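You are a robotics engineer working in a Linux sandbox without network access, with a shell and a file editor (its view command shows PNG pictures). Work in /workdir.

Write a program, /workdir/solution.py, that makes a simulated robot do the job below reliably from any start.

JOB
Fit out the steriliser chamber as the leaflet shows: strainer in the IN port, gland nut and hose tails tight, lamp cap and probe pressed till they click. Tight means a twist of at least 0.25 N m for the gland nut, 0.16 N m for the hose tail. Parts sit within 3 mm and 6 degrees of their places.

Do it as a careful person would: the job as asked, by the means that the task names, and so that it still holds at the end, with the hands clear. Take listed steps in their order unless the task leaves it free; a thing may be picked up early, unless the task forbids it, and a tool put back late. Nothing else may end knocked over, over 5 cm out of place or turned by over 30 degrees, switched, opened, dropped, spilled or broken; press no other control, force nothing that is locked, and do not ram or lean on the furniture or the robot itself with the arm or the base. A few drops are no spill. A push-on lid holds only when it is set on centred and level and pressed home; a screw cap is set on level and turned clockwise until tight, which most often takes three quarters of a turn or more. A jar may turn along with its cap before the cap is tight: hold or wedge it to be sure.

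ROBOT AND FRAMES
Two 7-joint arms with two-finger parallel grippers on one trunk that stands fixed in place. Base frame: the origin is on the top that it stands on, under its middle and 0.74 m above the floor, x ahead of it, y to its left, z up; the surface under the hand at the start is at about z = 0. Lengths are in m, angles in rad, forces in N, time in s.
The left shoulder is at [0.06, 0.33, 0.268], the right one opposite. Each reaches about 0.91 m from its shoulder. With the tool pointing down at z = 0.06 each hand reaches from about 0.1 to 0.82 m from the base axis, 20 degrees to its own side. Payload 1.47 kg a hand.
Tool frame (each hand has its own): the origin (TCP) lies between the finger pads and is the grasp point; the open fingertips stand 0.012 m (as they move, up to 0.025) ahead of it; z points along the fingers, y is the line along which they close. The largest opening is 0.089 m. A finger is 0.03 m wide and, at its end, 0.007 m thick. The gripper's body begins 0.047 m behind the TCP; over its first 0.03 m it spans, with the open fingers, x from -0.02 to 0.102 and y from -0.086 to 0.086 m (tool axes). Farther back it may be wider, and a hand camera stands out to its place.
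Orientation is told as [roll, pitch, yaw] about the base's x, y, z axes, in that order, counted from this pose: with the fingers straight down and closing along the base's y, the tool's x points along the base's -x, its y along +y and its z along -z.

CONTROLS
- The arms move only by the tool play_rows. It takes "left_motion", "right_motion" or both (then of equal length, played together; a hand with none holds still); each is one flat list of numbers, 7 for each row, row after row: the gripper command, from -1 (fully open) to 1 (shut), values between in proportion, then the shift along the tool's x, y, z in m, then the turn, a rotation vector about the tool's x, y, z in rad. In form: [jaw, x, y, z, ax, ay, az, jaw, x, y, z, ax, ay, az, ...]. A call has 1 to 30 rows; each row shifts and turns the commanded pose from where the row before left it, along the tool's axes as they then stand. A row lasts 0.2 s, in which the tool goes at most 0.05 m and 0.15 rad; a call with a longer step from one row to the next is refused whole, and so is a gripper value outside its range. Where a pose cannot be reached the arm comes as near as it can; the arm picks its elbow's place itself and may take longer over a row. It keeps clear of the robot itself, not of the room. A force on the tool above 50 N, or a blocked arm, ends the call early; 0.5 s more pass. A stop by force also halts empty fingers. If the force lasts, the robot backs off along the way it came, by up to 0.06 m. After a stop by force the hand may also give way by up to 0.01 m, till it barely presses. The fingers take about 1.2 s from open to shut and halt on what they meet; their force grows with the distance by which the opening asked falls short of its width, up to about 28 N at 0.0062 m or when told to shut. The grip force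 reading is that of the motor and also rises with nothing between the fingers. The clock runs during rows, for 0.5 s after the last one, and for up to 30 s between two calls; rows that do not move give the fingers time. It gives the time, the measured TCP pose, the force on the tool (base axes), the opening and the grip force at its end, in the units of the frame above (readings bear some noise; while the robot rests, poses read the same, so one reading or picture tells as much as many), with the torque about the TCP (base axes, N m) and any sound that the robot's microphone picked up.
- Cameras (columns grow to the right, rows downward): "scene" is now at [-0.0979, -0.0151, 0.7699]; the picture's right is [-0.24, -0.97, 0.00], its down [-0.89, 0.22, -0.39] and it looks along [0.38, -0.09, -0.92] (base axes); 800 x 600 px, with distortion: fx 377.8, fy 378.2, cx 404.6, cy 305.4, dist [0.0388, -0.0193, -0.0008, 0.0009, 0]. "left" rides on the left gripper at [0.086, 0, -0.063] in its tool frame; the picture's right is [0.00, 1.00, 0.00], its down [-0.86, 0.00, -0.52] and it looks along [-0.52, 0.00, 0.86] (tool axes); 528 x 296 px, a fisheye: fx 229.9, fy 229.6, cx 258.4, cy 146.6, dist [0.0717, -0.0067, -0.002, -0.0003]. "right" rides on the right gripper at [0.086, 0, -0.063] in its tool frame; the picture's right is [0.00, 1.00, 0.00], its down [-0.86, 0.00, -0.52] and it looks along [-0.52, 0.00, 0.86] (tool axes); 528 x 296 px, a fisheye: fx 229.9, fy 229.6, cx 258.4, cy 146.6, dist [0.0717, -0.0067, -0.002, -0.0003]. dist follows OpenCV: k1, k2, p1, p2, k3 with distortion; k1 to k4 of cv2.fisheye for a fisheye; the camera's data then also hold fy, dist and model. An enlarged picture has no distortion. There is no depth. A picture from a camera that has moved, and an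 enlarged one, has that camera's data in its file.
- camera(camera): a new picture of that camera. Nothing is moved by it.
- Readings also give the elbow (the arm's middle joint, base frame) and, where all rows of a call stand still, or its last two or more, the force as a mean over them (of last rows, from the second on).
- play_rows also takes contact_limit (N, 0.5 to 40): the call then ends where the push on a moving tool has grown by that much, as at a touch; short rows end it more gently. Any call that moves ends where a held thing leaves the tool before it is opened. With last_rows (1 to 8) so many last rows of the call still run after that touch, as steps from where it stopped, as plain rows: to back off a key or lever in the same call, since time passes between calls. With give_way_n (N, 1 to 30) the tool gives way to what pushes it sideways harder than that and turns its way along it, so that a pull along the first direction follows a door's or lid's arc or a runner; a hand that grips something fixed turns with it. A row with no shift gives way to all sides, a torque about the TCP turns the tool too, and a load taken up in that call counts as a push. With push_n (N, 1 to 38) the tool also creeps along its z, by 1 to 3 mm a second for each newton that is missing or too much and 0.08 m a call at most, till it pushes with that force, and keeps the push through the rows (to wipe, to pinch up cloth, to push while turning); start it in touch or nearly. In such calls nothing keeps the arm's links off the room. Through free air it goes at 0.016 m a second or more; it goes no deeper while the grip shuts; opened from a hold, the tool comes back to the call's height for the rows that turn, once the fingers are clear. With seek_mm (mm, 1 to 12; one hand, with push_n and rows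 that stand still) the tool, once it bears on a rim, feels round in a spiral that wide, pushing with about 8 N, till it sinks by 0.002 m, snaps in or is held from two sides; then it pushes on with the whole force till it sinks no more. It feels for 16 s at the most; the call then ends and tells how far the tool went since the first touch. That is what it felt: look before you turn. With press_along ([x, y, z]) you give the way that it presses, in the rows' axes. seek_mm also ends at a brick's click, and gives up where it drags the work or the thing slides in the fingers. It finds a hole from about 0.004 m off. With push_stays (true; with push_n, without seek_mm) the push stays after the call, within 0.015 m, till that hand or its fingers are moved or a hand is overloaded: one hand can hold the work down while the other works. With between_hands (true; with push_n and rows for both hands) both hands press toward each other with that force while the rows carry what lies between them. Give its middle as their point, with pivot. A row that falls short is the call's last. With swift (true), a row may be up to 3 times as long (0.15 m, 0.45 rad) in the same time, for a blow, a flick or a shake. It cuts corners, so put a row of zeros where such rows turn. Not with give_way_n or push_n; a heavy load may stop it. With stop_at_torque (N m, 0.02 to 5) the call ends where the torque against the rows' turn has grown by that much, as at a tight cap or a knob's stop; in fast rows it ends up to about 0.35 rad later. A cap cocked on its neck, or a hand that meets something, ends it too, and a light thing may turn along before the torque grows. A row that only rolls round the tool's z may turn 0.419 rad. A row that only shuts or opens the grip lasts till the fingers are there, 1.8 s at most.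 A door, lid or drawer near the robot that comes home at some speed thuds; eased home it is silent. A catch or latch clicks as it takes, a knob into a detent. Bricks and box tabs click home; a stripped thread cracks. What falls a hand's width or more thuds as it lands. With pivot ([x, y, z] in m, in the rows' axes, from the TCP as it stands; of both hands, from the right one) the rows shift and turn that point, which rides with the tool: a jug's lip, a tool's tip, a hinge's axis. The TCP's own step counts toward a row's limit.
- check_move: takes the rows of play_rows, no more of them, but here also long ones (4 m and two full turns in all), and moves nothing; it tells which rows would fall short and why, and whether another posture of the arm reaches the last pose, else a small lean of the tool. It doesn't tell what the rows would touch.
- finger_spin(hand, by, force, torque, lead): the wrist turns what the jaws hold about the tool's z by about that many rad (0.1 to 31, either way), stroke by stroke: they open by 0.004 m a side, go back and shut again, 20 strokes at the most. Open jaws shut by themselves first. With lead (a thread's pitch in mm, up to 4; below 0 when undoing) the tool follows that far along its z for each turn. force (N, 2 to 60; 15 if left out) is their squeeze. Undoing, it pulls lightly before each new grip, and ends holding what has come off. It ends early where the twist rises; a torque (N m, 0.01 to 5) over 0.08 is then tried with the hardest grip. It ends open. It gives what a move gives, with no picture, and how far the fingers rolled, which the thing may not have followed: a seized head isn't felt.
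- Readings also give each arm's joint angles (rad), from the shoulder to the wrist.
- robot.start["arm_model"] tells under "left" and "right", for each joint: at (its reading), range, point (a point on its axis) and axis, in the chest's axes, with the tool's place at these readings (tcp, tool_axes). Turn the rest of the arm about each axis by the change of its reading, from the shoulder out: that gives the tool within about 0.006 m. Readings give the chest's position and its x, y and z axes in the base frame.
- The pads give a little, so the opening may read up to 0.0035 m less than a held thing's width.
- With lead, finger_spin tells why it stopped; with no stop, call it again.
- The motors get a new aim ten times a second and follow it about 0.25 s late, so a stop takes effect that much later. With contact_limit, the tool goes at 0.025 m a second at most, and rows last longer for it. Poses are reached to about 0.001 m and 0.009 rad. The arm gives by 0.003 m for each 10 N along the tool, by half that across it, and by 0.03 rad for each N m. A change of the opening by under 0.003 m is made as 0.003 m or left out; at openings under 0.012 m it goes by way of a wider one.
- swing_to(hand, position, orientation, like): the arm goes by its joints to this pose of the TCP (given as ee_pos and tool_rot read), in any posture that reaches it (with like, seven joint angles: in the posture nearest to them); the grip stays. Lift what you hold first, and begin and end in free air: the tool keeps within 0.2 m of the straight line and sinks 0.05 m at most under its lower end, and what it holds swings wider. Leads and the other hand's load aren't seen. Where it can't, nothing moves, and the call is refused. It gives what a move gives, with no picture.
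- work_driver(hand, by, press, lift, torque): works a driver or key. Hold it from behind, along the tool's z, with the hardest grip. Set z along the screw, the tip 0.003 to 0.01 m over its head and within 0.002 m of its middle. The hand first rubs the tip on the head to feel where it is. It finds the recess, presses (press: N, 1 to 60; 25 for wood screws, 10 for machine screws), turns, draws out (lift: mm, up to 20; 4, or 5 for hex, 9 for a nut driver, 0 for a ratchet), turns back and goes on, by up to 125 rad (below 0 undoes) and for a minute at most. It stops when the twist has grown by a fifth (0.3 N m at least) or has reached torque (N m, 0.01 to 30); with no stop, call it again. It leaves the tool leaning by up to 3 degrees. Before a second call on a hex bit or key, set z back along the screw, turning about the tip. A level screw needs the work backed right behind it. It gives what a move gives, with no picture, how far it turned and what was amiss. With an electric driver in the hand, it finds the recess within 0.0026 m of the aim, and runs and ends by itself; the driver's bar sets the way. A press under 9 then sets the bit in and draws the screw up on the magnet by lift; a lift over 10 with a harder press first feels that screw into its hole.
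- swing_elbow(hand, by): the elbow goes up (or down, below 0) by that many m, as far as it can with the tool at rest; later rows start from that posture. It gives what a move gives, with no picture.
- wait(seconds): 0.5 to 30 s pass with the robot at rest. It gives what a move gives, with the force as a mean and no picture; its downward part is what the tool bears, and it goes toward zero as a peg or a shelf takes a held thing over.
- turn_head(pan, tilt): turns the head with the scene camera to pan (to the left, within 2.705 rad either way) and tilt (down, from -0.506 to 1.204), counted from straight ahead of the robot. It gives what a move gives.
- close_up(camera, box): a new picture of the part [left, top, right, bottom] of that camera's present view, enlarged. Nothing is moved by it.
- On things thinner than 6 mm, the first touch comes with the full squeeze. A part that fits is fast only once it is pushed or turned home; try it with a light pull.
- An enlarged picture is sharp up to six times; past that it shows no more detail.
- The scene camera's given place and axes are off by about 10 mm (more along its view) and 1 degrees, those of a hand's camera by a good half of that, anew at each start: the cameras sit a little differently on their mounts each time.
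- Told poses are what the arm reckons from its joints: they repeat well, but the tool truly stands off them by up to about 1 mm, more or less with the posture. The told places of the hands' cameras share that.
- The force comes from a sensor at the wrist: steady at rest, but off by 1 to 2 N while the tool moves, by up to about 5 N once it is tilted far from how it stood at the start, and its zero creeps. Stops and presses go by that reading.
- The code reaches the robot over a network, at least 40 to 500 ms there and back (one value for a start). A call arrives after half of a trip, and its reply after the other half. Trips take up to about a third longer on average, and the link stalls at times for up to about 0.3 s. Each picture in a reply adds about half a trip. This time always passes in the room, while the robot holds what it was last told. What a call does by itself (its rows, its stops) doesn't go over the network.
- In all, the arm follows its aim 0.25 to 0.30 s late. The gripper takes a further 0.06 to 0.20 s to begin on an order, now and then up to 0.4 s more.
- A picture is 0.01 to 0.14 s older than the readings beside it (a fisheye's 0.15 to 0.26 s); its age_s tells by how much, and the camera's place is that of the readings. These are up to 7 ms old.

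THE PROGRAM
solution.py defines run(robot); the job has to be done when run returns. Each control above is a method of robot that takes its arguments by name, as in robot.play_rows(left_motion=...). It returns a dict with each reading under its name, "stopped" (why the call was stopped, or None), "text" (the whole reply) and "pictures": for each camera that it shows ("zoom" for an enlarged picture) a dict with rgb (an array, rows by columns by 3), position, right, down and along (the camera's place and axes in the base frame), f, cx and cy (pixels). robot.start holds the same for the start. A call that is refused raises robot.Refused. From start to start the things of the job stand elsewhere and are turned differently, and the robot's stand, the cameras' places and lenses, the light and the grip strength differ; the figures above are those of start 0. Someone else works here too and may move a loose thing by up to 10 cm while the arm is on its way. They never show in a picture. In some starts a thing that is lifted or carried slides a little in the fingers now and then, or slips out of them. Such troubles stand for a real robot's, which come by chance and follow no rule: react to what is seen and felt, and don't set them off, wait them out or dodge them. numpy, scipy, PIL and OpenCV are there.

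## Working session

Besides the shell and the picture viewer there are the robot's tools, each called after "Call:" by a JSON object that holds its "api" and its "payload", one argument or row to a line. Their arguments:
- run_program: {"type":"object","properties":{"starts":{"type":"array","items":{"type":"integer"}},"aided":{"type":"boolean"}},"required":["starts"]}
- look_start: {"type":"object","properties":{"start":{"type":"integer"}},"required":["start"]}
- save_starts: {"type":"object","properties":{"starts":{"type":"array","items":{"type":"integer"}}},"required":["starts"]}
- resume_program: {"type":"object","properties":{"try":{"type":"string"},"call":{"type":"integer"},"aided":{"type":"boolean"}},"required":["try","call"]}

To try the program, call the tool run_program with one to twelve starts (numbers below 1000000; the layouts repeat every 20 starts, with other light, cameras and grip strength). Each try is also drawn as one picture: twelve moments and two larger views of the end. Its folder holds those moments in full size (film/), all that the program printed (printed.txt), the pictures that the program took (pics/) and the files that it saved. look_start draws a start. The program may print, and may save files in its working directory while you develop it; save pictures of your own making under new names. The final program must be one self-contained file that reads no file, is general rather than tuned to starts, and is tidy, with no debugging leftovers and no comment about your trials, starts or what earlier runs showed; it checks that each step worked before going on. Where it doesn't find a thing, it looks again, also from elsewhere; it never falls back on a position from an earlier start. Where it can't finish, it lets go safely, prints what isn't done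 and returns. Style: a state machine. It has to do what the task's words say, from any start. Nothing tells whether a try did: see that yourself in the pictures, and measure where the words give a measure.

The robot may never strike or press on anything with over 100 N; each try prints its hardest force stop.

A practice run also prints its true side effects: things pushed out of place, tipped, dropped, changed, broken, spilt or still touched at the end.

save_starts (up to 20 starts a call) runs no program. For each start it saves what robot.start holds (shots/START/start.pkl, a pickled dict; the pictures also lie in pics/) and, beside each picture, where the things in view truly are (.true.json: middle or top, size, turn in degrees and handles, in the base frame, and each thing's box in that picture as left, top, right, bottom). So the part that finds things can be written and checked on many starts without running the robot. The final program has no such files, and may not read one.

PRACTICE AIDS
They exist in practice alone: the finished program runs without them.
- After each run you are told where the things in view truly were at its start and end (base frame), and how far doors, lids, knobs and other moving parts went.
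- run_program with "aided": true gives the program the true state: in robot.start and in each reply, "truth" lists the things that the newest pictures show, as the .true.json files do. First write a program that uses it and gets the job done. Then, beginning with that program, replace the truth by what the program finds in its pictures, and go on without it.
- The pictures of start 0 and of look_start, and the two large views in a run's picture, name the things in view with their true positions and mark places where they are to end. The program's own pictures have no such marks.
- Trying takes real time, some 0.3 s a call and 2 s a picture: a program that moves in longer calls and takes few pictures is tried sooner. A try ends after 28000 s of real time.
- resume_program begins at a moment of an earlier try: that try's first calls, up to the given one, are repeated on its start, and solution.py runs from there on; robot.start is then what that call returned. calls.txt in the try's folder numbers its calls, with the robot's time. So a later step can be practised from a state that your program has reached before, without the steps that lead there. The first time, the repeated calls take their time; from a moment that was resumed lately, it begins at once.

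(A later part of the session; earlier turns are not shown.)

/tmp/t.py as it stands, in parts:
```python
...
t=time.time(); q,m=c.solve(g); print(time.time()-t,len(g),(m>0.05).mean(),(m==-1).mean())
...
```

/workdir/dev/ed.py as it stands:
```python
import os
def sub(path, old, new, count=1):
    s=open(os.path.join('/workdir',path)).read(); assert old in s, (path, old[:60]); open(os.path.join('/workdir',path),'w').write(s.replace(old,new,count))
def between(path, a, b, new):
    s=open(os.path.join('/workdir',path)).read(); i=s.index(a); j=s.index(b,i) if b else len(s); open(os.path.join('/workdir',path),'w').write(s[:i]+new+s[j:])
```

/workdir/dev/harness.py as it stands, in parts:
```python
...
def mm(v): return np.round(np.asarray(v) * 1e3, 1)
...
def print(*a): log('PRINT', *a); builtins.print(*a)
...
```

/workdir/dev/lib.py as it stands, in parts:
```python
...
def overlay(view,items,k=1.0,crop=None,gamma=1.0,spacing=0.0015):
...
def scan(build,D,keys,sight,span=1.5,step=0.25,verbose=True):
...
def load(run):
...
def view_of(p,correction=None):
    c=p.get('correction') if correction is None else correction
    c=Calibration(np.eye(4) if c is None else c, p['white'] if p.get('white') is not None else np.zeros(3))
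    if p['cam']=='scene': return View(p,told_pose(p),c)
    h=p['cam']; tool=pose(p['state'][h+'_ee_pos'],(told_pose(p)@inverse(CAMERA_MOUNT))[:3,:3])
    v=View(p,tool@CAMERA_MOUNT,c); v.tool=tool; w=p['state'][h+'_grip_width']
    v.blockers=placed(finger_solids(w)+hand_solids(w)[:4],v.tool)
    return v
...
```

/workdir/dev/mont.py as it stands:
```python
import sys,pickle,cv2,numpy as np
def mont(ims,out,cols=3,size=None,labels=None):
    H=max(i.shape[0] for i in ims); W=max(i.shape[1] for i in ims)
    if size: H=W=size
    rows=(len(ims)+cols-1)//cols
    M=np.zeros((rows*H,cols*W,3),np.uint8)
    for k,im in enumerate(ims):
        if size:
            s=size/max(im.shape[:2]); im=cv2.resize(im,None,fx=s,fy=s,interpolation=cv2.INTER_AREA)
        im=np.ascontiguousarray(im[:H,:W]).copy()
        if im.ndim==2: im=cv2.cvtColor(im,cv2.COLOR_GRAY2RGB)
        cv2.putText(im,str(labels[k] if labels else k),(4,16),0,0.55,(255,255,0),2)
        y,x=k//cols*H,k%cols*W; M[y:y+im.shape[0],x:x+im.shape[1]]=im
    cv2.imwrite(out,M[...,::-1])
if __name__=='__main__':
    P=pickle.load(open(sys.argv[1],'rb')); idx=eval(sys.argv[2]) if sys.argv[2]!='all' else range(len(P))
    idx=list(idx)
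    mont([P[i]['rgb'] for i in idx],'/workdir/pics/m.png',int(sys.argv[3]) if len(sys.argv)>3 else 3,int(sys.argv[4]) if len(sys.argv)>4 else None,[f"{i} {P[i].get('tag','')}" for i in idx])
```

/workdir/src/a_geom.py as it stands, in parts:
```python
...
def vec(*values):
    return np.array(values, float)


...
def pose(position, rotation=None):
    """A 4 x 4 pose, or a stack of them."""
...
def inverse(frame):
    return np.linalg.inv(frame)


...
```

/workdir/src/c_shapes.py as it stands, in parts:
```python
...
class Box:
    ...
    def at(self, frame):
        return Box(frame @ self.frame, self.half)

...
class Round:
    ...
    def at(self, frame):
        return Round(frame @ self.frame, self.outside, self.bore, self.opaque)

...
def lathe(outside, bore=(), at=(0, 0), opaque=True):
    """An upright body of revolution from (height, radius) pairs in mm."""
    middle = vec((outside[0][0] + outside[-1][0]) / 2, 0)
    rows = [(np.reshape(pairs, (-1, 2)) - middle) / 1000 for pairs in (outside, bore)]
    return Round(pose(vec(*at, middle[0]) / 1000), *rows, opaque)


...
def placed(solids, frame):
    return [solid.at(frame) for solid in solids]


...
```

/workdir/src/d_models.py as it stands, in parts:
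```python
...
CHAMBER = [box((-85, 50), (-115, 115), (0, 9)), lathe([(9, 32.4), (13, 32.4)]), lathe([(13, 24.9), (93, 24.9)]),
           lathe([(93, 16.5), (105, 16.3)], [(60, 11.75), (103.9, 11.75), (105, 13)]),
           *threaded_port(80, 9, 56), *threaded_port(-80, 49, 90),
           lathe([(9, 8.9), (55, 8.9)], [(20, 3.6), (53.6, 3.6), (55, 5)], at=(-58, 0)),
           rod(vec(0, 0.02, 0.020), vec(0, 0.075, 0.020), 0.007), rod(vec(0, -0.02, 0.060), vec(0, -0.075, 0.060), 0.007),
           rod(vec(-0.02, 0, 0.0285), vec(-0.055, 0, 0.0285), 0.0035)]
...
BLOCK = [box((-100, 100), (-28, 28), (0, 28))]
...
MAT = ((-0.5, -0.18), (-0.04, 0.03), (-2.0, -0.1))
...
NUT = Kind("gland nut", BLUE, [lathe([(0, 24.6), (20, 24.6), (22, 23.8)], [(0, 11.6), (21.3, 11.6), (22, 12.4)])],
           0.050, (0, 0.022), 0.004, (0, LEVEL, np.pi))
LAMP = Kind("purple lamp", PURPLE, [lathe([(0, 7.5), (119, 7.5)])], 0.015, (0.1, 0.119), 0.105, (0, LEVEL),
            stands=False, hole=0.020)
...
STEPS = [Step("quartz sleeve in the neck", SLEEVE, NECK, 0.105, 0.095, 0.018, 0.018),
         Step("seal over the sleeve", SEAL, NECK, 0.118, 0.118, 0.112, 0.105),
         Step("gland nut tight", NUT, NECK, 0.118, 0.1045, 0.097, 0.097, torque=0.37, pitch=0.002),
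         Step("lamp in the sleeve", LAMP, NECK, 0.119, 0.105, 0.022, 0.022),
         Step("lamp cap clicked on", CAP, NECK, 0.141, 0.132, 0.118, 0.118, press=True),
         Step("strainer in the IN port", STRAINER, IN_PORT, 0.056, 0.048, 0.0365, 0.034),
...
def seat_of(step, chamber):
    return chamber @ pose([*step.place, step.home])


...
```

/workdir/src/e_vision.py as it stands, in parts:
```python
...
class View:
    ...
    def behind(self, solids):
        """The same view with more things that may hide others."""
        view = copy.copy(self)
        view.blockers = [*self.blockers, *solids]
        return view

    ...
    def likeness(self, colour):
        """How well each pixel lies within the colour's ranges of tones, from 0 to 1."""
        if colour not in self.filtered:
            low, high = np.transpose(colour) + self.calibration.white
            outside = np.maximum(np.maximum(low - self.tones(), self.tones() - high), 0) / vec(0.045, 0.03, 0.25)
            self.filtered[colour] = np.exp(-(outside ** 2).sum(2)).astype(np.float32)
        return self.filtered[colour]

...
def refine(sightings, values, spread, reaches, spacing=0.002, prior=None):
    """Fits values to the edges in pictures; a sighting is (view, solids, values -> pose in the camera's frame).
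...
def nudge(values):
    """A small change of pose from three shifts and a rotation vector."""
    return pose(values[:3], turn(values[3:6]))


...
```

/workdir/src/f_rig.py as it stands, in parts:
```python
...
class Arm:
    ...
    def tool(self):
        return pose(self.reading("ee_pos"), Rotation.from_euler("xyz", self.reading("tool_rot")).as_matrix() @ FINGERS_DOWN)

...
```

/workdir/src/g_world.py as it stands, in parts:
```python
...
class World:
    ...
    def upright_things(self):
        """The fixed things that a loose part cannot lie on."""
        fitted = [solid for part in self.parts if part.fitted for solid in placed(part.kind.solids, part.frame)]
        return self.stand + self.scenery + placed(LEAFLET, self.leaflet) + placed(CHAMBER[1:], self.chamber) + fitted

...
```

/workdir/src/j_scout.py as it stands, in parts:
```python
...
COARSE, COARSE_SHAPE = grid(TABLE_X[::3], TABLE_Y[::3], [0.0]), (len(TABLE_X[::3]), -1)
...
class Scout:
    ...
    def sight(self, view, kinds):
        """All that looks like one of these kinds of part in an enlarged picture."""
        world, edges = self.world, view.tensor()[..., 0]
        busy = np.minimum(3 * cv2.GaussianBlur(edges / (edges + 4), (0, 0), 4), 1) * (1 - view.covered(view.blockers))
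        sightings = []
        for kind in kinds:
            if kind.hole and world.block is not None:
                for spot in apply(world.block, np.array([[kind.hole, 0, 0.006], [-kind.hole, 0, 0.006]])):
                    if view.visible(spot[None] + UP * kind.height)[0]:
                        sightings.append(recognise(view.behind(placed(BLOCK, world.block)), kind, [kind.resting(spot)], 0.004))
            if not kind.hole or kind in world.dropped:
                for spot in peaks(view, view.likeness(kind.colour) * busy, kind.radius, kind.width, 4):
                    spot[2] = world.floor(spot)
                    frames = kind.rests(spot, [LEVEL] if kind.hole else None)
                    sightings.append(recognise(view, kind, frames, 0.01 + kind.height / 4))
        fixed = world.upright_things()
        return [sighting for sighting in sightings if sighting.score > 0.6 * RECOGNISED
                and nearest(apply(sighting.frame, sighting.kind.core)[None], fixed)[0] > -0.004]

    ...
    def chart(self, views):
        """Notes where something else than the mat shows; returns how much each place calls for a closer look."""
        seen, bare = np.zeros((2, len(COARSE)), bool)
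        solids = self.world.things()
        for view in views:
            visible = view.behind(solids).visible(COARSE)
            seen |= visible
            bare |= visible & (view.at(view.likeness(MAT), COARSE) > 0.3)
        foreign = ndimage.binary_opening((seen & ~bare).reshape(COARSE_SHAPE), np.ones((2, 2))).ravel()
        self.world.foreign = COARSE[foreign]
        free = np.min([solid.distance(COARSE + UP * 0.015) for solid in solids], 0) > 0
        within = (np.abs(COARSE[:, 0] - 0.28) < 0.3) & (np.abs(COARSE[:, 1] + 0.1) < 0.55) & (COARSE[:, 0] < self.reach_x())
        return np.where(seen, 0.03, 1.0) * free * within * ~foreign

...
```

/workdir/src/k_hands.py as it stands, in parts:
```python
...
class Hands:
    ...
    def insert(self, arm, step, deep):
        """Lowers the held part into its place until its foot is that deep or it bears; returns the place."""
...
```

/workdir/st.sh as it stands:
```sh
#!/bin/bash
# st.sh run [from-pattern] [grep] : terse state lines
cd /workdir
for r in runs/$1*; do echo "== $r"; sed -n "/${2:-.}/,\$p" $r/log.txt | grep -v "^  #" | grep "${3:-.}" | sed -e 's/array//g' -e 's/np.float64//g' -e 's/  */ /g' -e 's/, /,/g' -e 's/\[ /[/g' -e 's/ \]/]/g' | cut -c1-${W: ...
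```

```bash
cd /workdir && cat src/e_vision.py; sed -n 40,100p dev/lib.py
```

```text
# ---------------------------------------------------------------- pictures

def told_pose(picture):
    axes = np.array([picture["right"], picture["down"], picture["along"]], float).T
    return pose(picture["position"], turn(rotvec_of(axes)))


@dataclass
class Calibration:
    """How a camera sits on its mount, and the tones in which it shows white."""
    correction: np.ndarray = field(default_factory=lambda: np.eye(4))
    white: np.ndarray = field(default_factory=lambda: np.zeros(3))


class View:
    """A picture with its lens and its camera's corrected pose."""

    def __init__(self, picture, told, calibration):
        self.rgb = picture["rgb"]
        self.told, self.calibration = told, calibration
        self.frame = told @ calibration.correction
        self.focal = vec(picture["f"], picture.get("fy", picture["f"]))
        self.centre = vec(picture["cx"], picture["cy"])
        self.model, self.dist = picture.get("model"), picture.get("dist")
        self.size = vec(*self.rgb.shape[1::-1])
        self.blockers = []
        self.filtered = {}

    @property
    def eye(self):
        return self.frame[:3, 3]

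    def behind(self, solids):
        """The same view with more things that may hide others."""
        view = copy.copy(self)
        view.blockers = [*self.blockers, *solids]
        return view

    def lens(self, points):
        """Pixels of points given in the camera's frame."""
        flat = points[..., :2] / np.maximum(points[..., 2:], 1e-3)
        if self.model == "fisheye":
            angle = np.arctan2(length(points[..., :2]), points[..., 2])
            flat = unit(points[..., :2]) * (angle * np.polyval([*self.dist[::-1], 1], angle ** 2))[..., None]
        elif self.model == "radial":
            k1, k2, p1, p2, k3 = self.dist
            x, y = flat[..., 0], flat[..., 1]
            square = np.minimum(x * x + y * y, 2.5)
            scale = np.polyval([k3, k2, k1, 1], square)
            flat = np.stack([x * scale + 2 * p1 * x * y + p2 * (square + 2 * x * x),
                             y * scale + 2 * p2 * x * y + p1 * (square + 2 * y * y)], -1)
        return flat * self.focal + self.centre

    def project(self, points):
        return self.lens((points - self.eye) @ self.frame[:3, :3])

    def shows(self, pixels, border=2):
        return ((pixels > border) & (pixels < self.size - 1 - border)).all(-1)

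    def visible(self, points):
        shown = self.shows(self.project(points))
        shown[shown] = ~hidden(points[shown], self.eye, self.blockers)
        return shown

    def covered(self, solids):
        """1 at the pixels that one of the solids covers, else 0."""
        mask = np.zeros(self.rgb.shape[:2], np.uint8)
        for solid in solids:
            points = (solid.skin(max(solid.half.max() / 5, 0.004)) - self.eye) @ self.frame[:3, :3]
            if solid.opaque and (points[:, 2] > 0.01).any():
                pixels = np.clip(self.lens(points[points[:, 2] > 0.01]), -2e4, 2e4).astype(np.int32)
                cv2.fillConvexPoly(mask, cv2.convexHull(pixels), 1)
        return mask

    def tensor(self):
        """Edge strength, and edge direction as a doubled angle, at each pixel; the noise level is 1."""
        if "tensor" not in self.filtered:
            image = cv2.GaussianBlur(np.log(self.rgb.astype(np.float32) + 60), (0, 0), 1.0)
            across, down = cv2.Sobel(image, -1, 1, 0), cv2.Sobel(image, -1, 0, 1)
            xx, yy, xy = (across * across).sum(2), (down * down).sum(2), (across * down).sum(2)
            noise = 4 * np.median(xx + yy) + 0.002
            self.filtered["tensor"] = np.dstack([xx + yy, xx - yy, 2 * xy]) / np.float32(noise)
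        return self.filtered["tensor"]

    def directions(self, blur):
        """The direction of clear edges, blurred by about so many pixels."""
        blur = 1.3 ** round(math.log(max(blur, 0.5), 1.3))
        if blur not in self.filtered:
            tensor = self.tensor()
            self.filtered[blur] = cv2.GaussianBlur(tensor[..., 1:] / (tensor[..., :1] + 1), (0, 0), blur)
        return self.filtered[blur]

    def tones(self):
        """Red against blue, green against both, and brightness, at each pixel."""
        if "tones" not in self.filtered:
            red, green, blue = cv2.split(np.log(cv2.blur(self.rgb, (3, 3)).astype(np.float32) + 12))
            self.filtered["tones"] = np.dstack([red - blue, green - (red + blue) / 2, (red + green + blue) / 3])
        return self.filtered["tones"]

    def likeness(self, colour):
        """How well each pixel lies within the colour's ranges of tones, from 0 to 1."""
        if colour not in self.filtered:
            low, high = np.transpose(colour) + self.calibration.white
            outside = np.maximum(np.maximum(low - self.tones(), self.tones() - high), 0) / vec(0.045, 0.03, 0.25)
            self.filtered[colour] = np.exp(-(outside ** 2).sum(2)).astype(np.float32)
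        return self.filtered[colour]

    def at(self, image, points):
        """The values of an image of this view where the points appear."""
        return sample(image, self.project(points)[:, None])[:, 0]


def sample(image, pixels):
    pixels = pixels.astype(np.float32)
    rows = pixels.reshape(-1, pixels.shape[-2], 2)
    values = np.concatenate([cv2.remap(image, rows[i:i + 30000], None, cv2.INTER_LINEAR)
                             for i in range(0, len(rows), 30000)])
    return values.reshape(pixels.shape[:-1] + image.shape[2:])


class Outline:
    """The edges of some solids that a view should show when the solids stand at a pose in its camera's frame."""

    def __init__(self, view, solids, relative, spacing):
        self.view = view
        eye = inverse(relative)[:3, 3]
        points, tangents = map(np.vstack, zip(*(solid.edges(eye, spacing) for solid in solids)))
        seen = apply(relative, points)
        pixels = view.lens(seen)
        along = view.lens(seen + 1e-4 * tangents @ relative[:3, :3].T) - pixels
        facing = ~hidden(points, eye, solids)
        keep = facing & view.shows(pixels, 4) & (seen[:, 2] > 0.02)
        keep[keep] = ~hidden(apply(view.frame, seen[keep]), view.eye, view.blockers)
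        self.shown = keep.sum() / max(facing.sum(), 1)
        self.points, self.pixels = points[keep], pixels[keep]
        self.normals = unit(along[keep, ::-1] * vec(1, -1))
        self.doubled = np.c_[self.normals[:, 0] ** 2 - self.normals[:, 1] ** 2, 2 * self.normals.prod(1)]
        self.scale = view.focal[0] / np.abs(relative[2, 3])

    def agreement(self, relatives, blur):
        """How well the picture's edges run along the outline, from -1 to 1, at each of many poses."""
        if len(self.points) < 8:
            return np.zeros(len(relatives))
        values = sample(self.view.directions(blur * self.scale), self.view.lens(apply(relatives, self.points)))
        return (values * self.doubled).sum(-1).mean(-1) * min(self.shown / 0.7, 1)

    def match(self, reach):
        """Finds the picture's edge beside each point of the outline, and how much to trust it."""
        self.targets, self.trust = self.pixels, np.zeros(len(self.points))
        if not len(self.points):
            return
        span = max(reach * self.scale, 1.5)
        offsets = np.linspace(-span, span, 2 * int(2 * span) + 1)
        tensor = sample(self.view.tensor(), self.pixels[:, None] + self.normals[:, None] * offsets[:, None])
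        aligned = (tensor[..., 1:] * self.doubled[:, None]).sum(-1)
        strength = np.sqrt(np.maximum(tensor[..., 0] + aligned, 0) / 2)
        before, here, after = strength[:, :-2], strength[:, 1:-1], strength[:, 2:]
        quality = np.clip(aligned / (tensor[..., 0] + 2), 0, 1)[:, 1:-1] ** 3 * ((here >= before) & (here > after))
        merit = quality * here ** 0.5 * np.exp(-1.5 * (offsets[1:-1] / span) ** 2)
        pick = np.arange(len(merit)), merit.argmax(1)
        bend = np.minimum(before[pick] - 2 * here[pick] + after[pick], -1e-6)
        fine = np.clip((before[pick] - after[pick]) / bend / 2, -0.5, 0.5) * (offsets[1] - offsets[0])
        self.targets = self.pixels + self.normals * (offsets[1:-1][pick[1]] + fine)[:, None]
        self.trust = quality[pick]

    def misfit(self, relative):
        """Distance in m from each point of the outline to the edge that it was matched with."""
        return ((self.view.lens(apply(relative, self.points)) - self.targets) * self.normals).sum(1) / self.scale


def refine(sightings, values, spread, reaches, spacing=0.002, prior=None):
    """Fits values to the edges in pictures; a sighting is (view, solids, values -> pose in the camera's frame).

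    Returns the values and the share of the outline that lies on an edge of the picture."""
    values = np.array(values, float)
    prior = values.copy() if prior is None else prior
    for reach in reaches:
        outlines = [Outline(view, solids, relative(values), spacing) for view, solids, relative in sightings]
        for outline in outlines:
            outline.match(reach)
        trust = np.concatenate([outline.trust for outline in outlines])
        if len(trust) < 8:
            return values, 0.0

        def misfit(trial):
            return np.concatenate([o.misfit(s[2](trial)) for o, s in zip(outlines, sightings)])

        errors = misfit(values)
        slopes = np.array([misfit(values + 0.01 * step) - errors for step in np.diag(spread)]).T / 0.01
        change = np.zeros(len(values))
        for width in reach * vec(0.6, 0.4, 0.3, 0.25, 0.25):
            weight = trust / (1 + ((errors + slopes @ change) / width) ** 2) ** 2 * spacing / 0.01 / 0.0003 ** 2
            change = np.linalg.solve(slopes.T @ (slopes * weight[:, None]) + np.eye(len(values)),
                                     (prior - values) / spread - slopes.T @ (weight * errors))
        values += change * spread
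        errors += slopes @ change
    return values, float(np.mean(trust / (1 + (errors / (0.5 * reaches[-1])) ** 4)))


def nudge(values):
    """A small change of pose from three shifts and a rotation vector."""
    return pose(values[:3], turn(values[3:6]))


def standing(values):
    """The pose of a thing on the table from x, y and its turn."""
    return pose([values[0], values[1], 0], about_z(values[2]))


def spread_over(*halves, step):
    """Shifts on a grid, out to the given distance along each axis."""
    return grid(*[np.arange(-round(half / step), round(half / step) + 1) * step for half in halves])


def sweep(view, solids, frames, shifts, step, spacing=0.003, merit=None):
    """Tries each pose at all the shifts; returns each at the shift where its outline agrees best, the best first."""
    to_camera, results = inverse(view.frame), []
    for frame in frames:
        trials = shifted(frame, shifts)
        scores = Outline(view, solids, to_camera @ frame, spacing).agreement(to_camera @ trials, step / 2)
        if merit:
            scores = scores + merit(trials)
        results.append((scores.max(), trials[scores.argmax()]))
    return [frame for _, frame in sorted(results, key=lambda result: -result[0])]
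    return D
exec(open('/workdir/dev/truthw.py').read(),globals())
def load(run):
    out=[]
    with open(f'/workdir/runs/{run}/pics.pkl','rb') as f:
        while True:
            try: p=pickle.load(f)
            except EOFError: break
            if isinstance(p,list): return p
            p['rgb']=cv2.imdecode(p.pop('jpg'),1); out.append(p)
    return out
def view_of(p,correction=None):
    c=p.get('correction') if correction is None else correction
    c=Calibration(np.eye(4) if c is None else c, p['white'] if p.get('white') is not None else np.zeros(3))
    if p['cam']=='scene': return View(p,told_pose(p),c)
    h=p['cam']; tool=pose(p['state'][h+'_ee_pos'],(told_pose(p)@inverse(CAMERA_MOUNT))[:3,:3])
    v=View(p,tool@CAMERA_MOUNT,c); v.tool=tool; w=p['state'][h+'_grip_width']
    v.blockers=placed(finger_solids(w)+hand_solids(w)[:4],v.tool)
    return v
def recal(P):
    SP=vec(.02,.02,.2,.005,.005,.008,.01,.01,.01)
    for h in HANDS:
        cal=[p for p in P if p['cam']==h and 'calibrate' in p['tag']]; rest=[p for p in P if p['cam']==h and 'calibrate' not in p['tag']]
        if not rest: continue
        c=rest[0]['correction']; ch=rest[0]['chamber']; x=np.r_[ch[:2,3],0,c[:3,3],rotvec_of(c[:3,:3])]; pr=np.r_[x[:3],np.zeros(6)]; S=[]
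        for k,p in enumerate(cal):
            v=view_of(p,c); w=p['state'][h+'_grip_width']
            if k%2: v.blockers=v.blockers[6:]; S.append((v,finger_solids(w),lambda x:inverse(CAMERA_MOUNT@nudge(x[3:]))))
            else: S.append((v,CHAMBER,lambda x,t=v.told:inverse(t@nudge(x[3:]))@standing(x)))
        x,s=refine(S,x,SP,[0.003,0.002,0.001,0.0008],prior=pr)
        for p in rest: p['correction']=nudge(x[3:]); p['chamber']=standing(x)
    return P
def crop_overlay(v,kind,F,k=2,extra=0.012,spacing=0.002):
    pts=axis_points(kind,F); u=v.project(pts).mean(0); r=(kind.height/2+extra)*v.focal[0]/length(pts.mean(0)-v.eye)
    return overlay(v,[(kind.solids,F)],400/(2*r),[u[0]-r,u[1]-r,u[0]+r,u[1]+r],0.6,spacing)
def job_at(path):
    class U(pickle.Unpickler):
        def persistent_load(s, i): return None if i == 'robot' else KINDS[i[1:]] if i[0] == 'k' else globals()[i[1:]]
        def find_class(s, m, n): return globals()[n] if m.startswith('<run') else super().find_class(m, n)
    return U(open('/workdir/runs/' + path, 'rb')).load()
def mm(v): return np.round(np.asarray(v) * 1e3, 1)
```

```bash
cd /workdir && python3 - <<'E'
import sys; sys.path.insert(0,'dev')
from ed import *
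sub('src/j_scout.py',"        fixed = world.upright_things()\n","        view.filtered.clear()\n        fixed = world.upright_things()\n")
sub('src/j_scout.py',"            bare |= visible & (view.at(view.likeness(MAT), COARSE) > 0.3)\n","            bare |= visible & (view.at(view.likeness(MAT), COARSE) > 0.3)\n            view.filtered.clear()\n")
E
cd dev; python3 m1.py | tail -3; cd ..; W=200 ./st.sh 031_start19 . "PLAN\|LOCATE\|MEASURE\|INSPECT\|SCREWED\|PRINT\|ASSIGN\|CAL\|EASED\|PRESSED\|INSERTED"
```

```text
0 (167, 208) 56.6 
4 (170, 208) 60.6 
(167, 208) 61.195657472
== runs/031_start19
CAL left 0.48 [-1.7 -3.3 -8.4] [0.0057 -0.0036 0.009] [370.2 -170.2 0.] 0.0005 [0.09 0.02 5.51]
CAL right 0.47 [3. 6.7 -1.4] [-0.0033 0.0075 0.0101] [370.3 -170.2 0.] -0.0007 [0.03 0.02 5.49]
ASSIGN sleeve:0.72@343,123 seal:0.95@227,-46 nut:0.87@185,-535 lamp:0.72@330,69 cap:0.87@316,-476 strainer:0.75@252,-111 tail:0.56@267,-190 tail:0.52@152,-119 probe:--
ASSIGN sleeve:0.72@343,123 seal:0.95@227,-46 nut:0.87@185,-535 lamp:0.72@330,69 cap:0.87@316,-476 strainer:0.75@252,-111 tail:0.56@267,-190 tail:0.52@152,-119 probe:0.64@438,-182
PLAN temperature probe right tilt 1.57 cost 4.1 fits False take [443.6 -181.8 27.3] put [405.9 -401.2 27.3]
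LOCATE temperature probe True 0.44 [437.8 -182.6 9.4] err [-0.2 -0.6 0.4] (90,[-0.002,0.021]) [90. -76.]
PLAN quartz sleeve right tilt 0.0 cost 1.6 fits True take [343.2 122.7 120.4] put [370.3 -170.2 132.4]
LOCATE quartz sleeve True 0.65 [343.5 122.3 56.] err [0.5 -0.7 0.] (0,[0.006,0.106]) [0. 0.]
MEASURE quartz sleeve 0.5 mouth-nom [0.2 -0.5 -0.2] foot-mouth [-0.5 -0.1 14.3] axis [0.003 0.002] est-true (([0. ,-0.7,0.]),0)
INSERTED quartz sleeve in the neck [0. 0.6 18.2]
INSPECT quartz sleeve 0.57 0.86 (([0.2,-0.4,-0.3]),([0.,87.])) true ([0.37,-0.17,0.068],(0.0),0)
PLAN sleeve seal right tilt 0.0 cost 0.9 fits True take [227.4 -45.6 26.4] put [370.3 -170.2 138.4]
LOCATE sleeve seal True 0.81 [227. -45.7 4.] err [-0. 0.3 0.] (0,[0.0,0.008]) [0. 0.]
LOCATE inlet strainer True 0.44 [252. -111.7 16.] err [-0. -0.7 0.] (0,[0.0,0.032]) [0. 0.]
MEASURE sleeve seal 0.61 mouth-nom [-0.2 0.4 0.2] foot-mouth [0.7 -0.6 14.5] axis [-0.005 0.] est-true (([0.8,-0.4,-0.3]),0)
INSERTED seal over the sleeve [0. -0.5 118.]
INSPECT sleeve seal 0.72 0.94 (([0.2,-0.7,8.1]),([32.,-131.])) true ([0.369,-0.172,0.117],(8.0),32)
EASED 9.8
INSPECT sleeve seal 0.67 1.0 (([-0.8,-0.3,7.6]),([28.,-164.])) true ([0.367,-0.17,0.117],(8.0),32)
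EASED 3.7
INSPECT sleeve seal 0.72 0.83 (([0.5,-0.1,4.5]),([13.,-153.])) true ([0.37,-0.17,0.114],(5.0),14)
EASED 0.2
INSPECT sleeve seal 0.7 0.69 (([0.3,-0.5,-0.5]),([2.,-77.])) true ([0.37,-0.17,0.109],(0.0),0)
PLAN gland nut right tilt 0.0 cost 2.0 fits True take [185.3 -534.7 26.6] put [370.3 -170.2 123.6]
LOCATE gland nut True 0.42 [185.8 -535. 11.] err [-0.2 -0. 0.] (0,[0.0,0.022]) [0. 0.]
MEASURE gland nut 0.54 mouth-nom [-0. -0.5 -0.3] foot-mouth [-0.1 0.7 14.1] axis [0.003 -0.011] est-true (([0.2,-0.2,-0.2]),0)
INSERTED gland nut tight [0. -0.4 103.3]
SCREWED gland nut tight [18.92 0.36 0.15 3.]
INSPECT gland nut 0.6 0.2 (([-0.2,-0.4,-0.2]),([0.,128.])) true ([0.37,-0.17,0.108],(0.0),0)
PLAN purple lamp right tilt 0.0 cost 1.0 fits True take [329.6 68.7 135.9] put [370.3 -170.2 151.9]
LOCATE purple lamp False 0.23 [329.6 68.7 65.5] err [-1.4 -0.3 0.5] (0,[0.006,0.125]) [0. 0.]
PRINT TAKE: the purple lamp is not where it was
ASSIGN lamp:0.73@330,69 cap:0.87@316,-476 strainer:0.75@252,-111 tail:0.57@267,-190 tail:0.52@152,-119 probe:0.60@401,-400
PLAN purple lamp right tilt 0.0 cost 1.2 fits True take [329.6 68.7 135.9] put [370.3 -170.2 151.9]
LOCATE purple lamp False 0.22 [329.6 68.7 65.5] err [-1.4 -0.3 0.5] (0,[0.006,0.125]) [0. 0.]
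PRINT TAKE: the purple lamp is not where it was
ASSIGN lamp:0.72@330,69 cap:0.87@317,-477 strainer:0.75@252,-111 tail:0.57@267,-190 tail:0.53@152,-119 probe:0.60@401,-400
PLAN purple lamp right tilt 0.0 cost 1.2 fits True take [329.6 68.7 135.9] put [370.3 -170.2 151.9]
LOCATE purple lamp True 0.33 [331.1 69.6 65.5] err [0.1 0.6 0.5] (0,[0.006,0.125]) [0. 0.]
MEASURE purple lamp 0.42 mouth-nom [0.1 -0.3 -0.1] foot-mouth [-0.8 -0.5 14.4] axis [0.006 0.008] est-true (([0.9,-0.5,-0.2]),0)
INSERTED lamp in the sleeve [0.7 1. 22.2]
INSPECT purple lamp 0.36 0.06 False true ([0.371,-0.169,0.081],(-0.5),0)
INSPECT purple lamp 0.22 0.14 False true ([0.371,-0.169,0.081],(-0.5),0)
INSPECT purple lamp 0.18 0.14 False true ([0.371,-0.169,0.081],(-0.5),0)
PRINT CHECK: the purple lamp is not in its place
ASSIGN lamp:-- cap:0.87@316,-477 strainer:0.75@252,-111 tail:0.56@267,-190 tail:0.52@152,-119 probe:0.60@401,-400
ASSIGN lamp:-- cap:0.87@316,-477 strainer:0.75@252,-111 tail:0.56@267,-190 tail:0.52@152,-119 probe:0.60@401,-400
ASSIGN lamp:-- cap:0.87@316,-477 strainer:0.75@252,-111 tail:0.56@267,-190 tail:0.52@152,-119 probe:0.60@401,-400
ASSIGN lamp:-- cap:0.87@316,-477 strainer:0.75@252,-111 tail:0.56@267,-190 tail:0.52@152,-119 probe:0.60@401,-400
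ASSIGN lamp:-- cap:0.87@316,-477 strainer:0.75@252,-111 tail:0.56@267,-190 tail:0.52@152,-119 probe:0.60@401,-400
ASSIGN lamp:-- cap:0.87@316,-477 strainer:0.75@252,-111 tail:0.56@267,-190 tail:0.52@152,-119 probe:0.60@401,-400
ASSIGN lamp:-- cap:0.87@316,-477 strainer:0.75@252,-111 tail:0.56@267,-190 tail:0.52@152,-119 probe:0.60@401,-400
ASSIGN lamp:-- cap:0.87@316,-477 strainer:0.75@252,-111 tail:0.56@267,-190 tail:0.52@152,-119 probe:0.60@401,-400
ASSIGN lamp:-- cap:0.87@316,-477 strainer:0.75@252,-111 tail:0.56@267,-190 tail:0.52@152,-119 probe:0.60@401,-400
ASSIGN lamp:-- cap:0.87@316,-477 strainer:0.75@252,-111 tail:0.56@267,-190 tail:0.52@152,-119 probe:0.60@401,-400
ASSIGN lamp:-- cap:0.87@316,-477 strainer:0.75@252,-111 tail:0.56@267,-190 tail:0.52@152,-119 probe:0.60@401,-400
ASSIGN lamp:-- cap:0.87@316,-477 strainer:0.75@252,-111 tail:0.56@267,-190 tail:0.52@152,-119 probe:0.60@401,-400
ASSIGN lamp:-- cap:0.87@316,-477 strainer:0.75@252,-111 tail:0.56@267,-190 tail:0.52@152,-119 probe:0.60@401,-400
ASSIGN lamp:-- cap:0.87@316,-477 strainer:0.75@252,-111 tail:0.56@267,-190 tail:0.52@152,-119 probe:0.60@401,-400
ASSIGN lamp:-- cap:0.87@316,-477 strainer:0.75@252,-111 tail:0.56@267,-190 tail:0.52@152,-119 probe:0.60@401,-400
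ASSIGN lamp:-- cap:0.87@316,-477 strainer:0.75@252,-111 tail:0.56@267,-190 tail:0.52@152,-119 probe:0.60@401,-400
ASSIGN lamp:-- cap:0.87@316,-477 strainer:0.75@252,-111 tail:0.56@267,-190 tail:0.52@152,-119 probe:0.60@401,-400
ASSIGN lamp:-- cap:0.87@316,-477 strainer:0.75@252,-111 tail:0.56@267,-190 tail:0.52@152,-119 probe:0.60@401,-400
ASSIGN lamp:-- cap:0.87@316,-477 strainer:0.75@252,-111 tail:0.56@267,-190 tail:0.52@152,-119 probe:0.60@401,-400
ASSIGN lamp:-- cap:0.87@316,-477 strainer:0.75@252,-111 tail:0.56@267,-190 tail:0.52@152,-119 probe:0.60@401,-400
ASSIGN lamp:-- cap:0.87@316,-477 strainer:0.75@252,-111 tail:0.56@267,-190 tail:0.52@152,-119 probe:0.60@401,-400
PRINT FIND_PARTS: the purple lamp is not to be found
ASSIGN lamp:-- cap:0.87@316,-477 strainer:0.75@252,-111 tail:0.57@267,-190 tail:0.52@152,-119 probe:0.60@401,-400
ASSIGN lamp:-- cap:0.87@316,-477 strainer:0.75@252,-111 tail:0.57@267,-190 tail:0.52@152,-119 probe:0.60@401,-400
ASSIGN lamp:-- cap:0.87@316,-477 strainer:0.75@252,-111 tail:0.57@267,-190 tail:0.52@152,-119 probe:0.60@401,-400
ASSIGN lamp:-- cap:0.87@316,-477 strainer:0.75@252,-111 tail:0.57@267,-190 tail:0.52@152,-119 probe:0.60@401,-400
ASSIGN lamp:-- cap:0.87@316,-477 strainer:0.75@252,-111 tail:0.57@267,-190 tail:0.52@152,-119 probe:0.60@401,-400
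ASSIGN lamp:-- cap:0.87@316,-477 strainer:0.75@252,-111 tail:0.57@267,-190 tail:0.52@152,-119 probe:0.60@401,-400
ASSIGN lamp:-- cap:0.87@316,-477 strainer:0.75@252,-111 tail:0.57@267,-190 tail:0.52@152,-119 probe:0.60@401,-400
ASSIGN lamp:-- cap:0.87@316,-477 strainer:0.75@252,-111 tail:0.57@267,-190 tail:0.52@152,-119 probe:0.60@401,-400
ASSIGN lamp:-- cap:0.87@316,-477 strainer:0.75@252,-111 tail:0.57@267,-190 tail:0.52@152,-119 probe:0.60@401,-400
ASSIGN lamp:-- cap:0.87@316,-477 strainer:0.75@252,-111 tail:0.57@267,-190 tail:0.52@152,-119 probe:0.60@401,-400
ASSIGN lamp:-- cap:0.87@316,-477 strainer:0.75@252,-111 tail:0.57@267,-190 tail:0.52@152,-119 probe:0.60@401,-400
ASSIGN lamp:-- cap:0.87@316,-477 strainer:0.75@252,-111 tail:0.57@267,-190 tail:0.52@152,-119 probe:0.60@401,-400
ASSIGN lamp:-- cap:0.87@316,-477 strainer:0.75@252,-111 tail:0.57@267,-190 tail:0.52@152,-119 probe:0.60@401,-400
ASSIGN lamp:-- cap:0.87@316,-477 strainer:0.75@252,-111 tail:0.57@267,-190 tail:0.52@152,-119 probe:0.60@401,-400
ASSIGN lamp:-- cap:0.87@316,-477 strainer:0.75@252,-111 tail:0.57@267,-190 tail:0.52@152,-119 probe:0.60@401,-400
ASSIGN lamp:-- cap:0.87@316,-477 strainer:0.75@252,-111 tail:0.57@267,-190 tail:0.52@152,-119 probe:0.60@401,-400
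ASSIGN lamp:-- cap:0.87@316,-477 strainer:0.75@252,-111 tail:0.57@267,-190 tail:0.52@152,-119 probe:0.60@401,-400
ASSIGN lamp:-- cap:0.87@316,-477 strainer:0.75@252,-111 tail:0.57@267,-190 tail:0.52@152,-119 probe:0.60@401,-400
ASSIGN lamp:-- cap:0.87@316,-477 strainer:0.75@252,-111 tail:0.57@267,-190 tail:0.52@152,-119 probe:0.60@401,-400
ASSIGN lamp:-- cap:0.87@316,-477 strainer:0.75@252,-111 tail:0.57@267,-190 tail:0.52@152,-119 probe:0.60@401,-400
ASSIGN lamp:-- cap:0.87@316,-477 strainer:0.75@252,-111 tail:0.57@267,-190 tail:0.52@152,-119 probe:0.60@401,-400
PRINT FIND_PARTS: the purple lamp is not to be found
ASSIGN lamp:-- cap:0.87@316,-477 strainer:0.75@252,-111 tail:0.56@267,-190 tail:0.53@152,-119 probe:0.60@401,-400
ASSIGN lamp:-- cap:0.87@316,-477 strainer:0.75@252,-111 tail:0.56@267,-190 tail:0.53@152,-119 probe:0.60@401,-400
ASSIGN lamp:-- cap:0.87@316,-477 strainer:0.75@252,-111 tail:0.56@267,-190 tail:0.53@152,-119 probe:0.60@401,-400
ASSIGN lamp:-- cap:0.87@316,-477 strainer:0.75@252,-111 tail:0.56@267,-190 tail:0.53@152,-119 probe:0.60@401,-400
ASSIGN lamp:-- cap:0.87@316,-477 strainer:0.75@252,-111 tail:0.56@267,-190 tail:0.53@152,-119 probe:0.60@401,-400
ASSIGN lamp:-- cap:0.87@316,-477 strainer:0.75@252,-111 tail:0.56@267,-190 tail:0.53@152,-119 probe:0.60@401,-400
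ASSIGN lamp:-- cap:0.87@316,-477 strainer:0.75@252,-111 tail:0.56@267,-190 tail:0.53@152,-119 probe:0.60@401,-400
ASSIGN lamp:-- cap:0.87@316,-477 strainer:0.75@252,-111 tail:0.56@267,-190 tail:0.53@152,-119 probe:0.60@401,-400
ASSIGN lamp:-- cap:0.87@316,-477 strainer:0.75@252,-111 tail:0.56@267,-190 tail:0.53@152,-119 probe:0.60@401,-400
ASSIGN lamp:-- cap:0.87@316,-477 strainer:0.75@252,-111 tail:0.56@267,-190 tail:0.53@152,-119 probe:0.60@401,-400
ASSIGN lamp:-- cap:0.87@316,-477 strainer:0.75@252,-111 tail:0.56@267,-190 tail:0.53@152,-119 probe:0.60@401,-400
ASSIGN lamp:-- cap:0.87@316,-477 strainer:0.75@252,-111 tail:0.56@267,-190 tail:0.53@152,-119 probe:0.60@401,-400
ASSIGN lamp:-- cap:0.87@316,-477 strainer:0.75@252,-111 tail:0.56@267,-190 tail:0.53@152,-119 probe:0.60@401,-400
ASSIGN lamp:-- cap:0.87@316,-477 strainer:0.75@252,-111 tail:0.56@267,-190 tail:0.53@152,-119 probe:0.60@401,-400
ASSIGN lamp:-- cap:0.87@316,-477 strainer:0.75@252,-111 tail:0.56@267,-190 tail:0.53@152,-119 probe:0.60@401,-400
ASSIGN lamp:-- cap:0.87@316,-477 strainer:0.75@252,-111 tail:0.56@267,-190 tail:0.53@152,-119 probe:0.60@401,-400
ASSIGN lamp:-- cap:0.87@316,-477 strainer:0.75@252,-111 tail:0.56@267,-190 tail:0.53@152,-119 probe:0.60@401,-400
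ASSIGN lamp:-- cap:0.87@316,-477 strainer:0.75@252,-111 tail:0.56@267,-190 tail:0.53@152,-119 probe:0.60@401,-400
ASSIGN lamp:-- cap:0.87@316,-477 strainer:0.75@252,-111 tail:0.56@267,-190 tail:0.53@152,-119 probe:0.60@401,-400
ASSIGN lamp:-- cap:0.87@316,-477 strainer:0.75@252,-111 tail:0.56@267,-190 tail:0.53@152,-119 probe:0.60@401,-400
ASSIGN lamp:-- cap:0.87@316,-477 strainer:0.75@252,-111 tail:0.56@267,-190 tail:0.53@152,-119 probe:0.60@401,-400
PRINT FIND_PARTS: the purple lamp is not to be found
PRINT Not done: lamp in the sleeve; lamp cap clicked on; strainer in the IN port; hose tail tight on IN; hose tail tight on OUT; probe clicked in
```

```bash
cd /workdir && sed -i 's/| cut -c1-${W:-170} |/| cut -c1-${W:-170} | awk '"'"'!(\/^ASSIGN\/ \&\& a){print} {a=\/^ASSIGN\/}'"'"' |/' st.sh && cat dev/mont.py && cd dev && cat > v1.py <<'E'
from lib import *
def pics(run,f):
    out=[]
    with open(f'/workdir/runs/{run}/pics.pkl','rb') as fh:
        i=0
        while True:
            try: p=pickle.load(fh)
            except EOFError: break
            p['i']=i; i+=1
            if f(p): p['rgb']=cv2.imdecode(p.pop('jpg'),1); out.append(p)
    return out
if __name__=='__main__':
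    P=pics(sys.argv[1],lambda p:eval(sys.argv[2]))
    print([(p['i'],p['n'],p['tag']) for p in P])
    S=int(os.environ.get('S',330)); C=int(os.environ.get('C',4))
    ims=[cv2.resize(p['rgb'],(S,S),interpolation=cv2.INTER_AREA) for p in P][:int(os.environ.get('N',8))]
    while len(ims)%C: ims.append(ims[0]*0)
    cv2.imwrite('m.png',np.vstack([np.hstack(ims[i:i+C]) for i in range(0,len(ims),C)])[...,::-1])
E
python3 v1.py 031_start19 "p['tag'].startswith('lamp') and ('locate' in p['tag'] or 'inspect' in p['tag'] or 'measure' in p['tag'])"
```

```text
import sys,pickle,cv2,numpy as np
def mont(ims,out,cols=3,size=None,labels=None):
    H=max(i.shape[0] for i in ims); W=max(i.shape[1] for i in ims)
    if size: H=W=size
    rows=(len(ims)+cols-1)//cols
    M=np.zeros((rows*H,cols*W,3),np.uint8)
    for k,im in enumerate(ims):
        if size:
            s=size/max(im.shape[:2]); im=cv2.resize(im,None,fx=s,fy=s,interpolation=cv2.INTER_AREA)
        im=np.ascontiguousarray(im[:H,:W]).copy()
        if im.ndim==2: im=cv2.cvtColor(im,cv2.COLOR_GRAY2RGB)
        cv2.putText(im,str(labels[k] if labels else k),(4,16),0,0.55,(255,255,0),2)
        y,x=k//cols*H,k%cols*W; M[y:y+im.shape[0],x:x+im.shape[1]]=im
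    cv2.imwrite(out,M[...,::-1])
if __name__=='__main__':
    P=pickle.load(open(sys.argv[1],'rb')); idx=eval(sys.argv[2]) if sys.argv[2]!='all' else range(len(P))
    idx=list(idx)
    mont([P[i]['rgb'] for i in idx],'/workdir/pics/m.png',int(sys.argv[3]) if len(sys.argv)>3 else 3,int(sys.argv[4]) if len(sys.argv)>4 else None,[f"{i} {P[i].get('tag','')}" for i in idx])
[(39, 208, 'lamp:approach>locate'), (53, 228, 'lamp:approach>locate'), (67, 248, 'lamp:approach>locate'), (68, 257, 'lamp:line_up>measure'), (69, 265, 'lamp:inspect_round>inspect'), (70, 268, 'lamp:inspect_round>inspect'), (71, 271, 'lamp:inspect_round>inspect')]
```

View /workdir/dev/m.png

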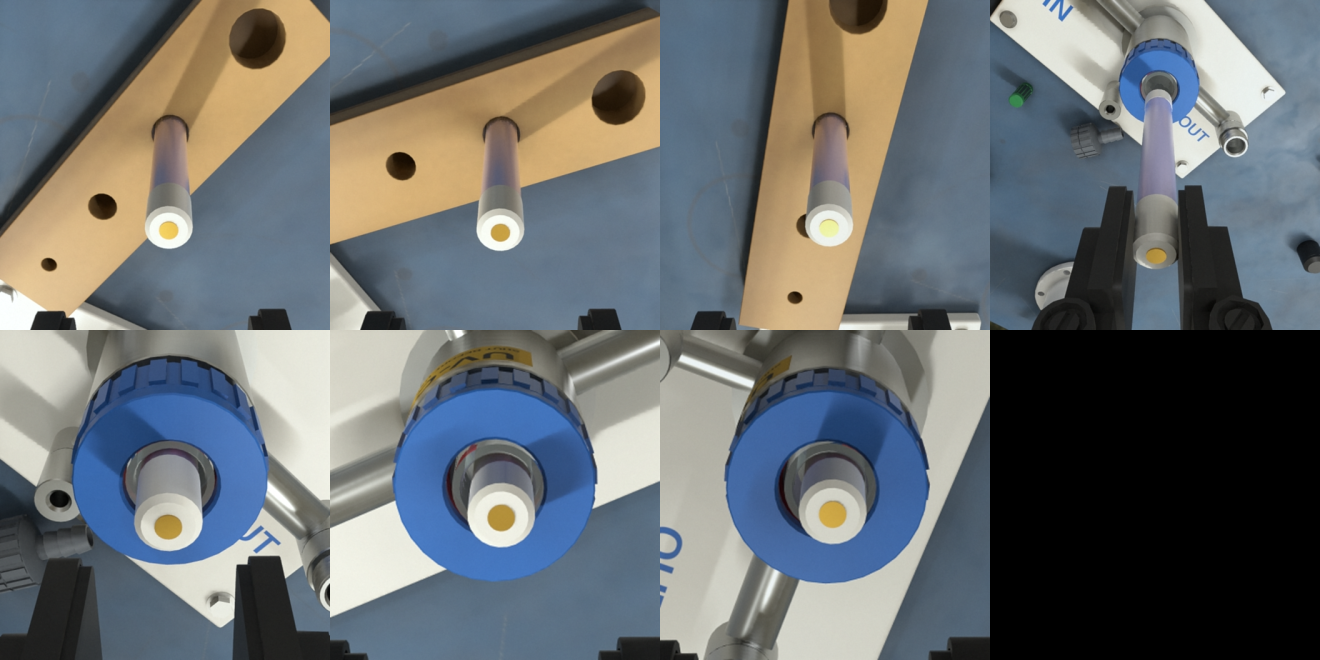

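```bash
cd /workdir/dev && cat > v2.py <<'E'
from v1 import *
def build(d): return [lathe([(0,d['rt']),(d['c'],7.5),(d['lo'],7.5),(d['b'],7.5),(d['h']-d['c'],7.5),(d['h'],d['rt'])]),lathe([(d['h'],d['rp']),(d['h']+d['hp'],d['rp'])])]
d=dict(rt=6.2,c=1.3,lo=10,b=100,h=118,rp=3,hp=0.6)
S=[]
for run in ('031_start19','031_start4','031_start10','031_start7'):
    for p in pics(run,lambda p:p['tag'].startswith('lamp') and ('locate' in p['tag'] or 'inspect' in p['tag'] or 'measure' in p['tag'])):
        v=view_of(p); t=[t for t in p['truth'] if t['name']=='purple lamp']
        if not t: continue
        c=vec(*t[0]['centre'])
        if 'measure' in p['tag']: F=v.tool@p['hold']
        else:
            F=pose([c[0],c[1],0.006 if c[2]<0.07 else 0.022])
            if c[2]>.07: v=v.behind(placed(CHAMBER,p['chamber'])+placed(NUT.solids,seat_of(STEPS[2],p['chamber'])))
            else: v=v.behind(placed(BLOCK,p['block']))
        S.append([v,F,p['tag'],t[0]['foot_top_z']])
for it in range(3):
    for s in S:
        v,F=s[:2]
        x,sh=refine([(v,build(d),lambda x:inverse(v.frame)@F@nudge(x))],np.zeros(6),vec(.001,.001,.0003,.015,.015,.001),[.003,.002,.0012,.0008],.001)
        x0,sh0=refine([(v,LAMP.solids,lambda x:inverse(v.frame)@F@nudge(x))],np.zeros(6),vec(.001,.001,.0003,.015,.015,.001),[.003,.002,.0012,.0008],.001)
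        s[1]=F@nudge(x)
        if it==2: print(s[2],round(sh,2),round(sh0,2),mm(s[1][:3,3]),s[1][:2,2],s[3])
    d=scan(build,d,['rt','c','b','h','rp','hp','lo'],[s[:2] for s in S],span=3 if it==0 else 1.5,verbose=it==2)
print(d)
mont([overlay(s[0],[(build(d),s[1])],1,None,1,0.002) for s in S[2:6]],'m.png',4,350)
E
python3 v2.py
```

```text
Traceback (most recent call last):
  File "/workdir/dev/v2.py", line 23, in <module>
    d=scan(build,d,['rt','c','b','h','rp','hp','lo'],[s[:2] for s in S],span=3 if it==0 else 1.5,verbose=it==2)
  File "/workdir/dev/lib.py", line 34, in scan
    a,b=sharp(view,[S[i] for i in idx],F); tot+=a; n+=b; view.blockers=old
        ~~~~~^^^^^^^^^^^^^^^^^^^^^^^^^^^^
  File "/workdir/dev/lib.py", line 19, in sharp
    ol=Outline(view,solids,inverse(view.frame)@frame,spacing)
  File "SRC", line 622, in __init__
  File "SRC", line 622, in <genexpr>
  File "SRC", line 233, in edges
ValueError: negative dimensions are not allowed
```

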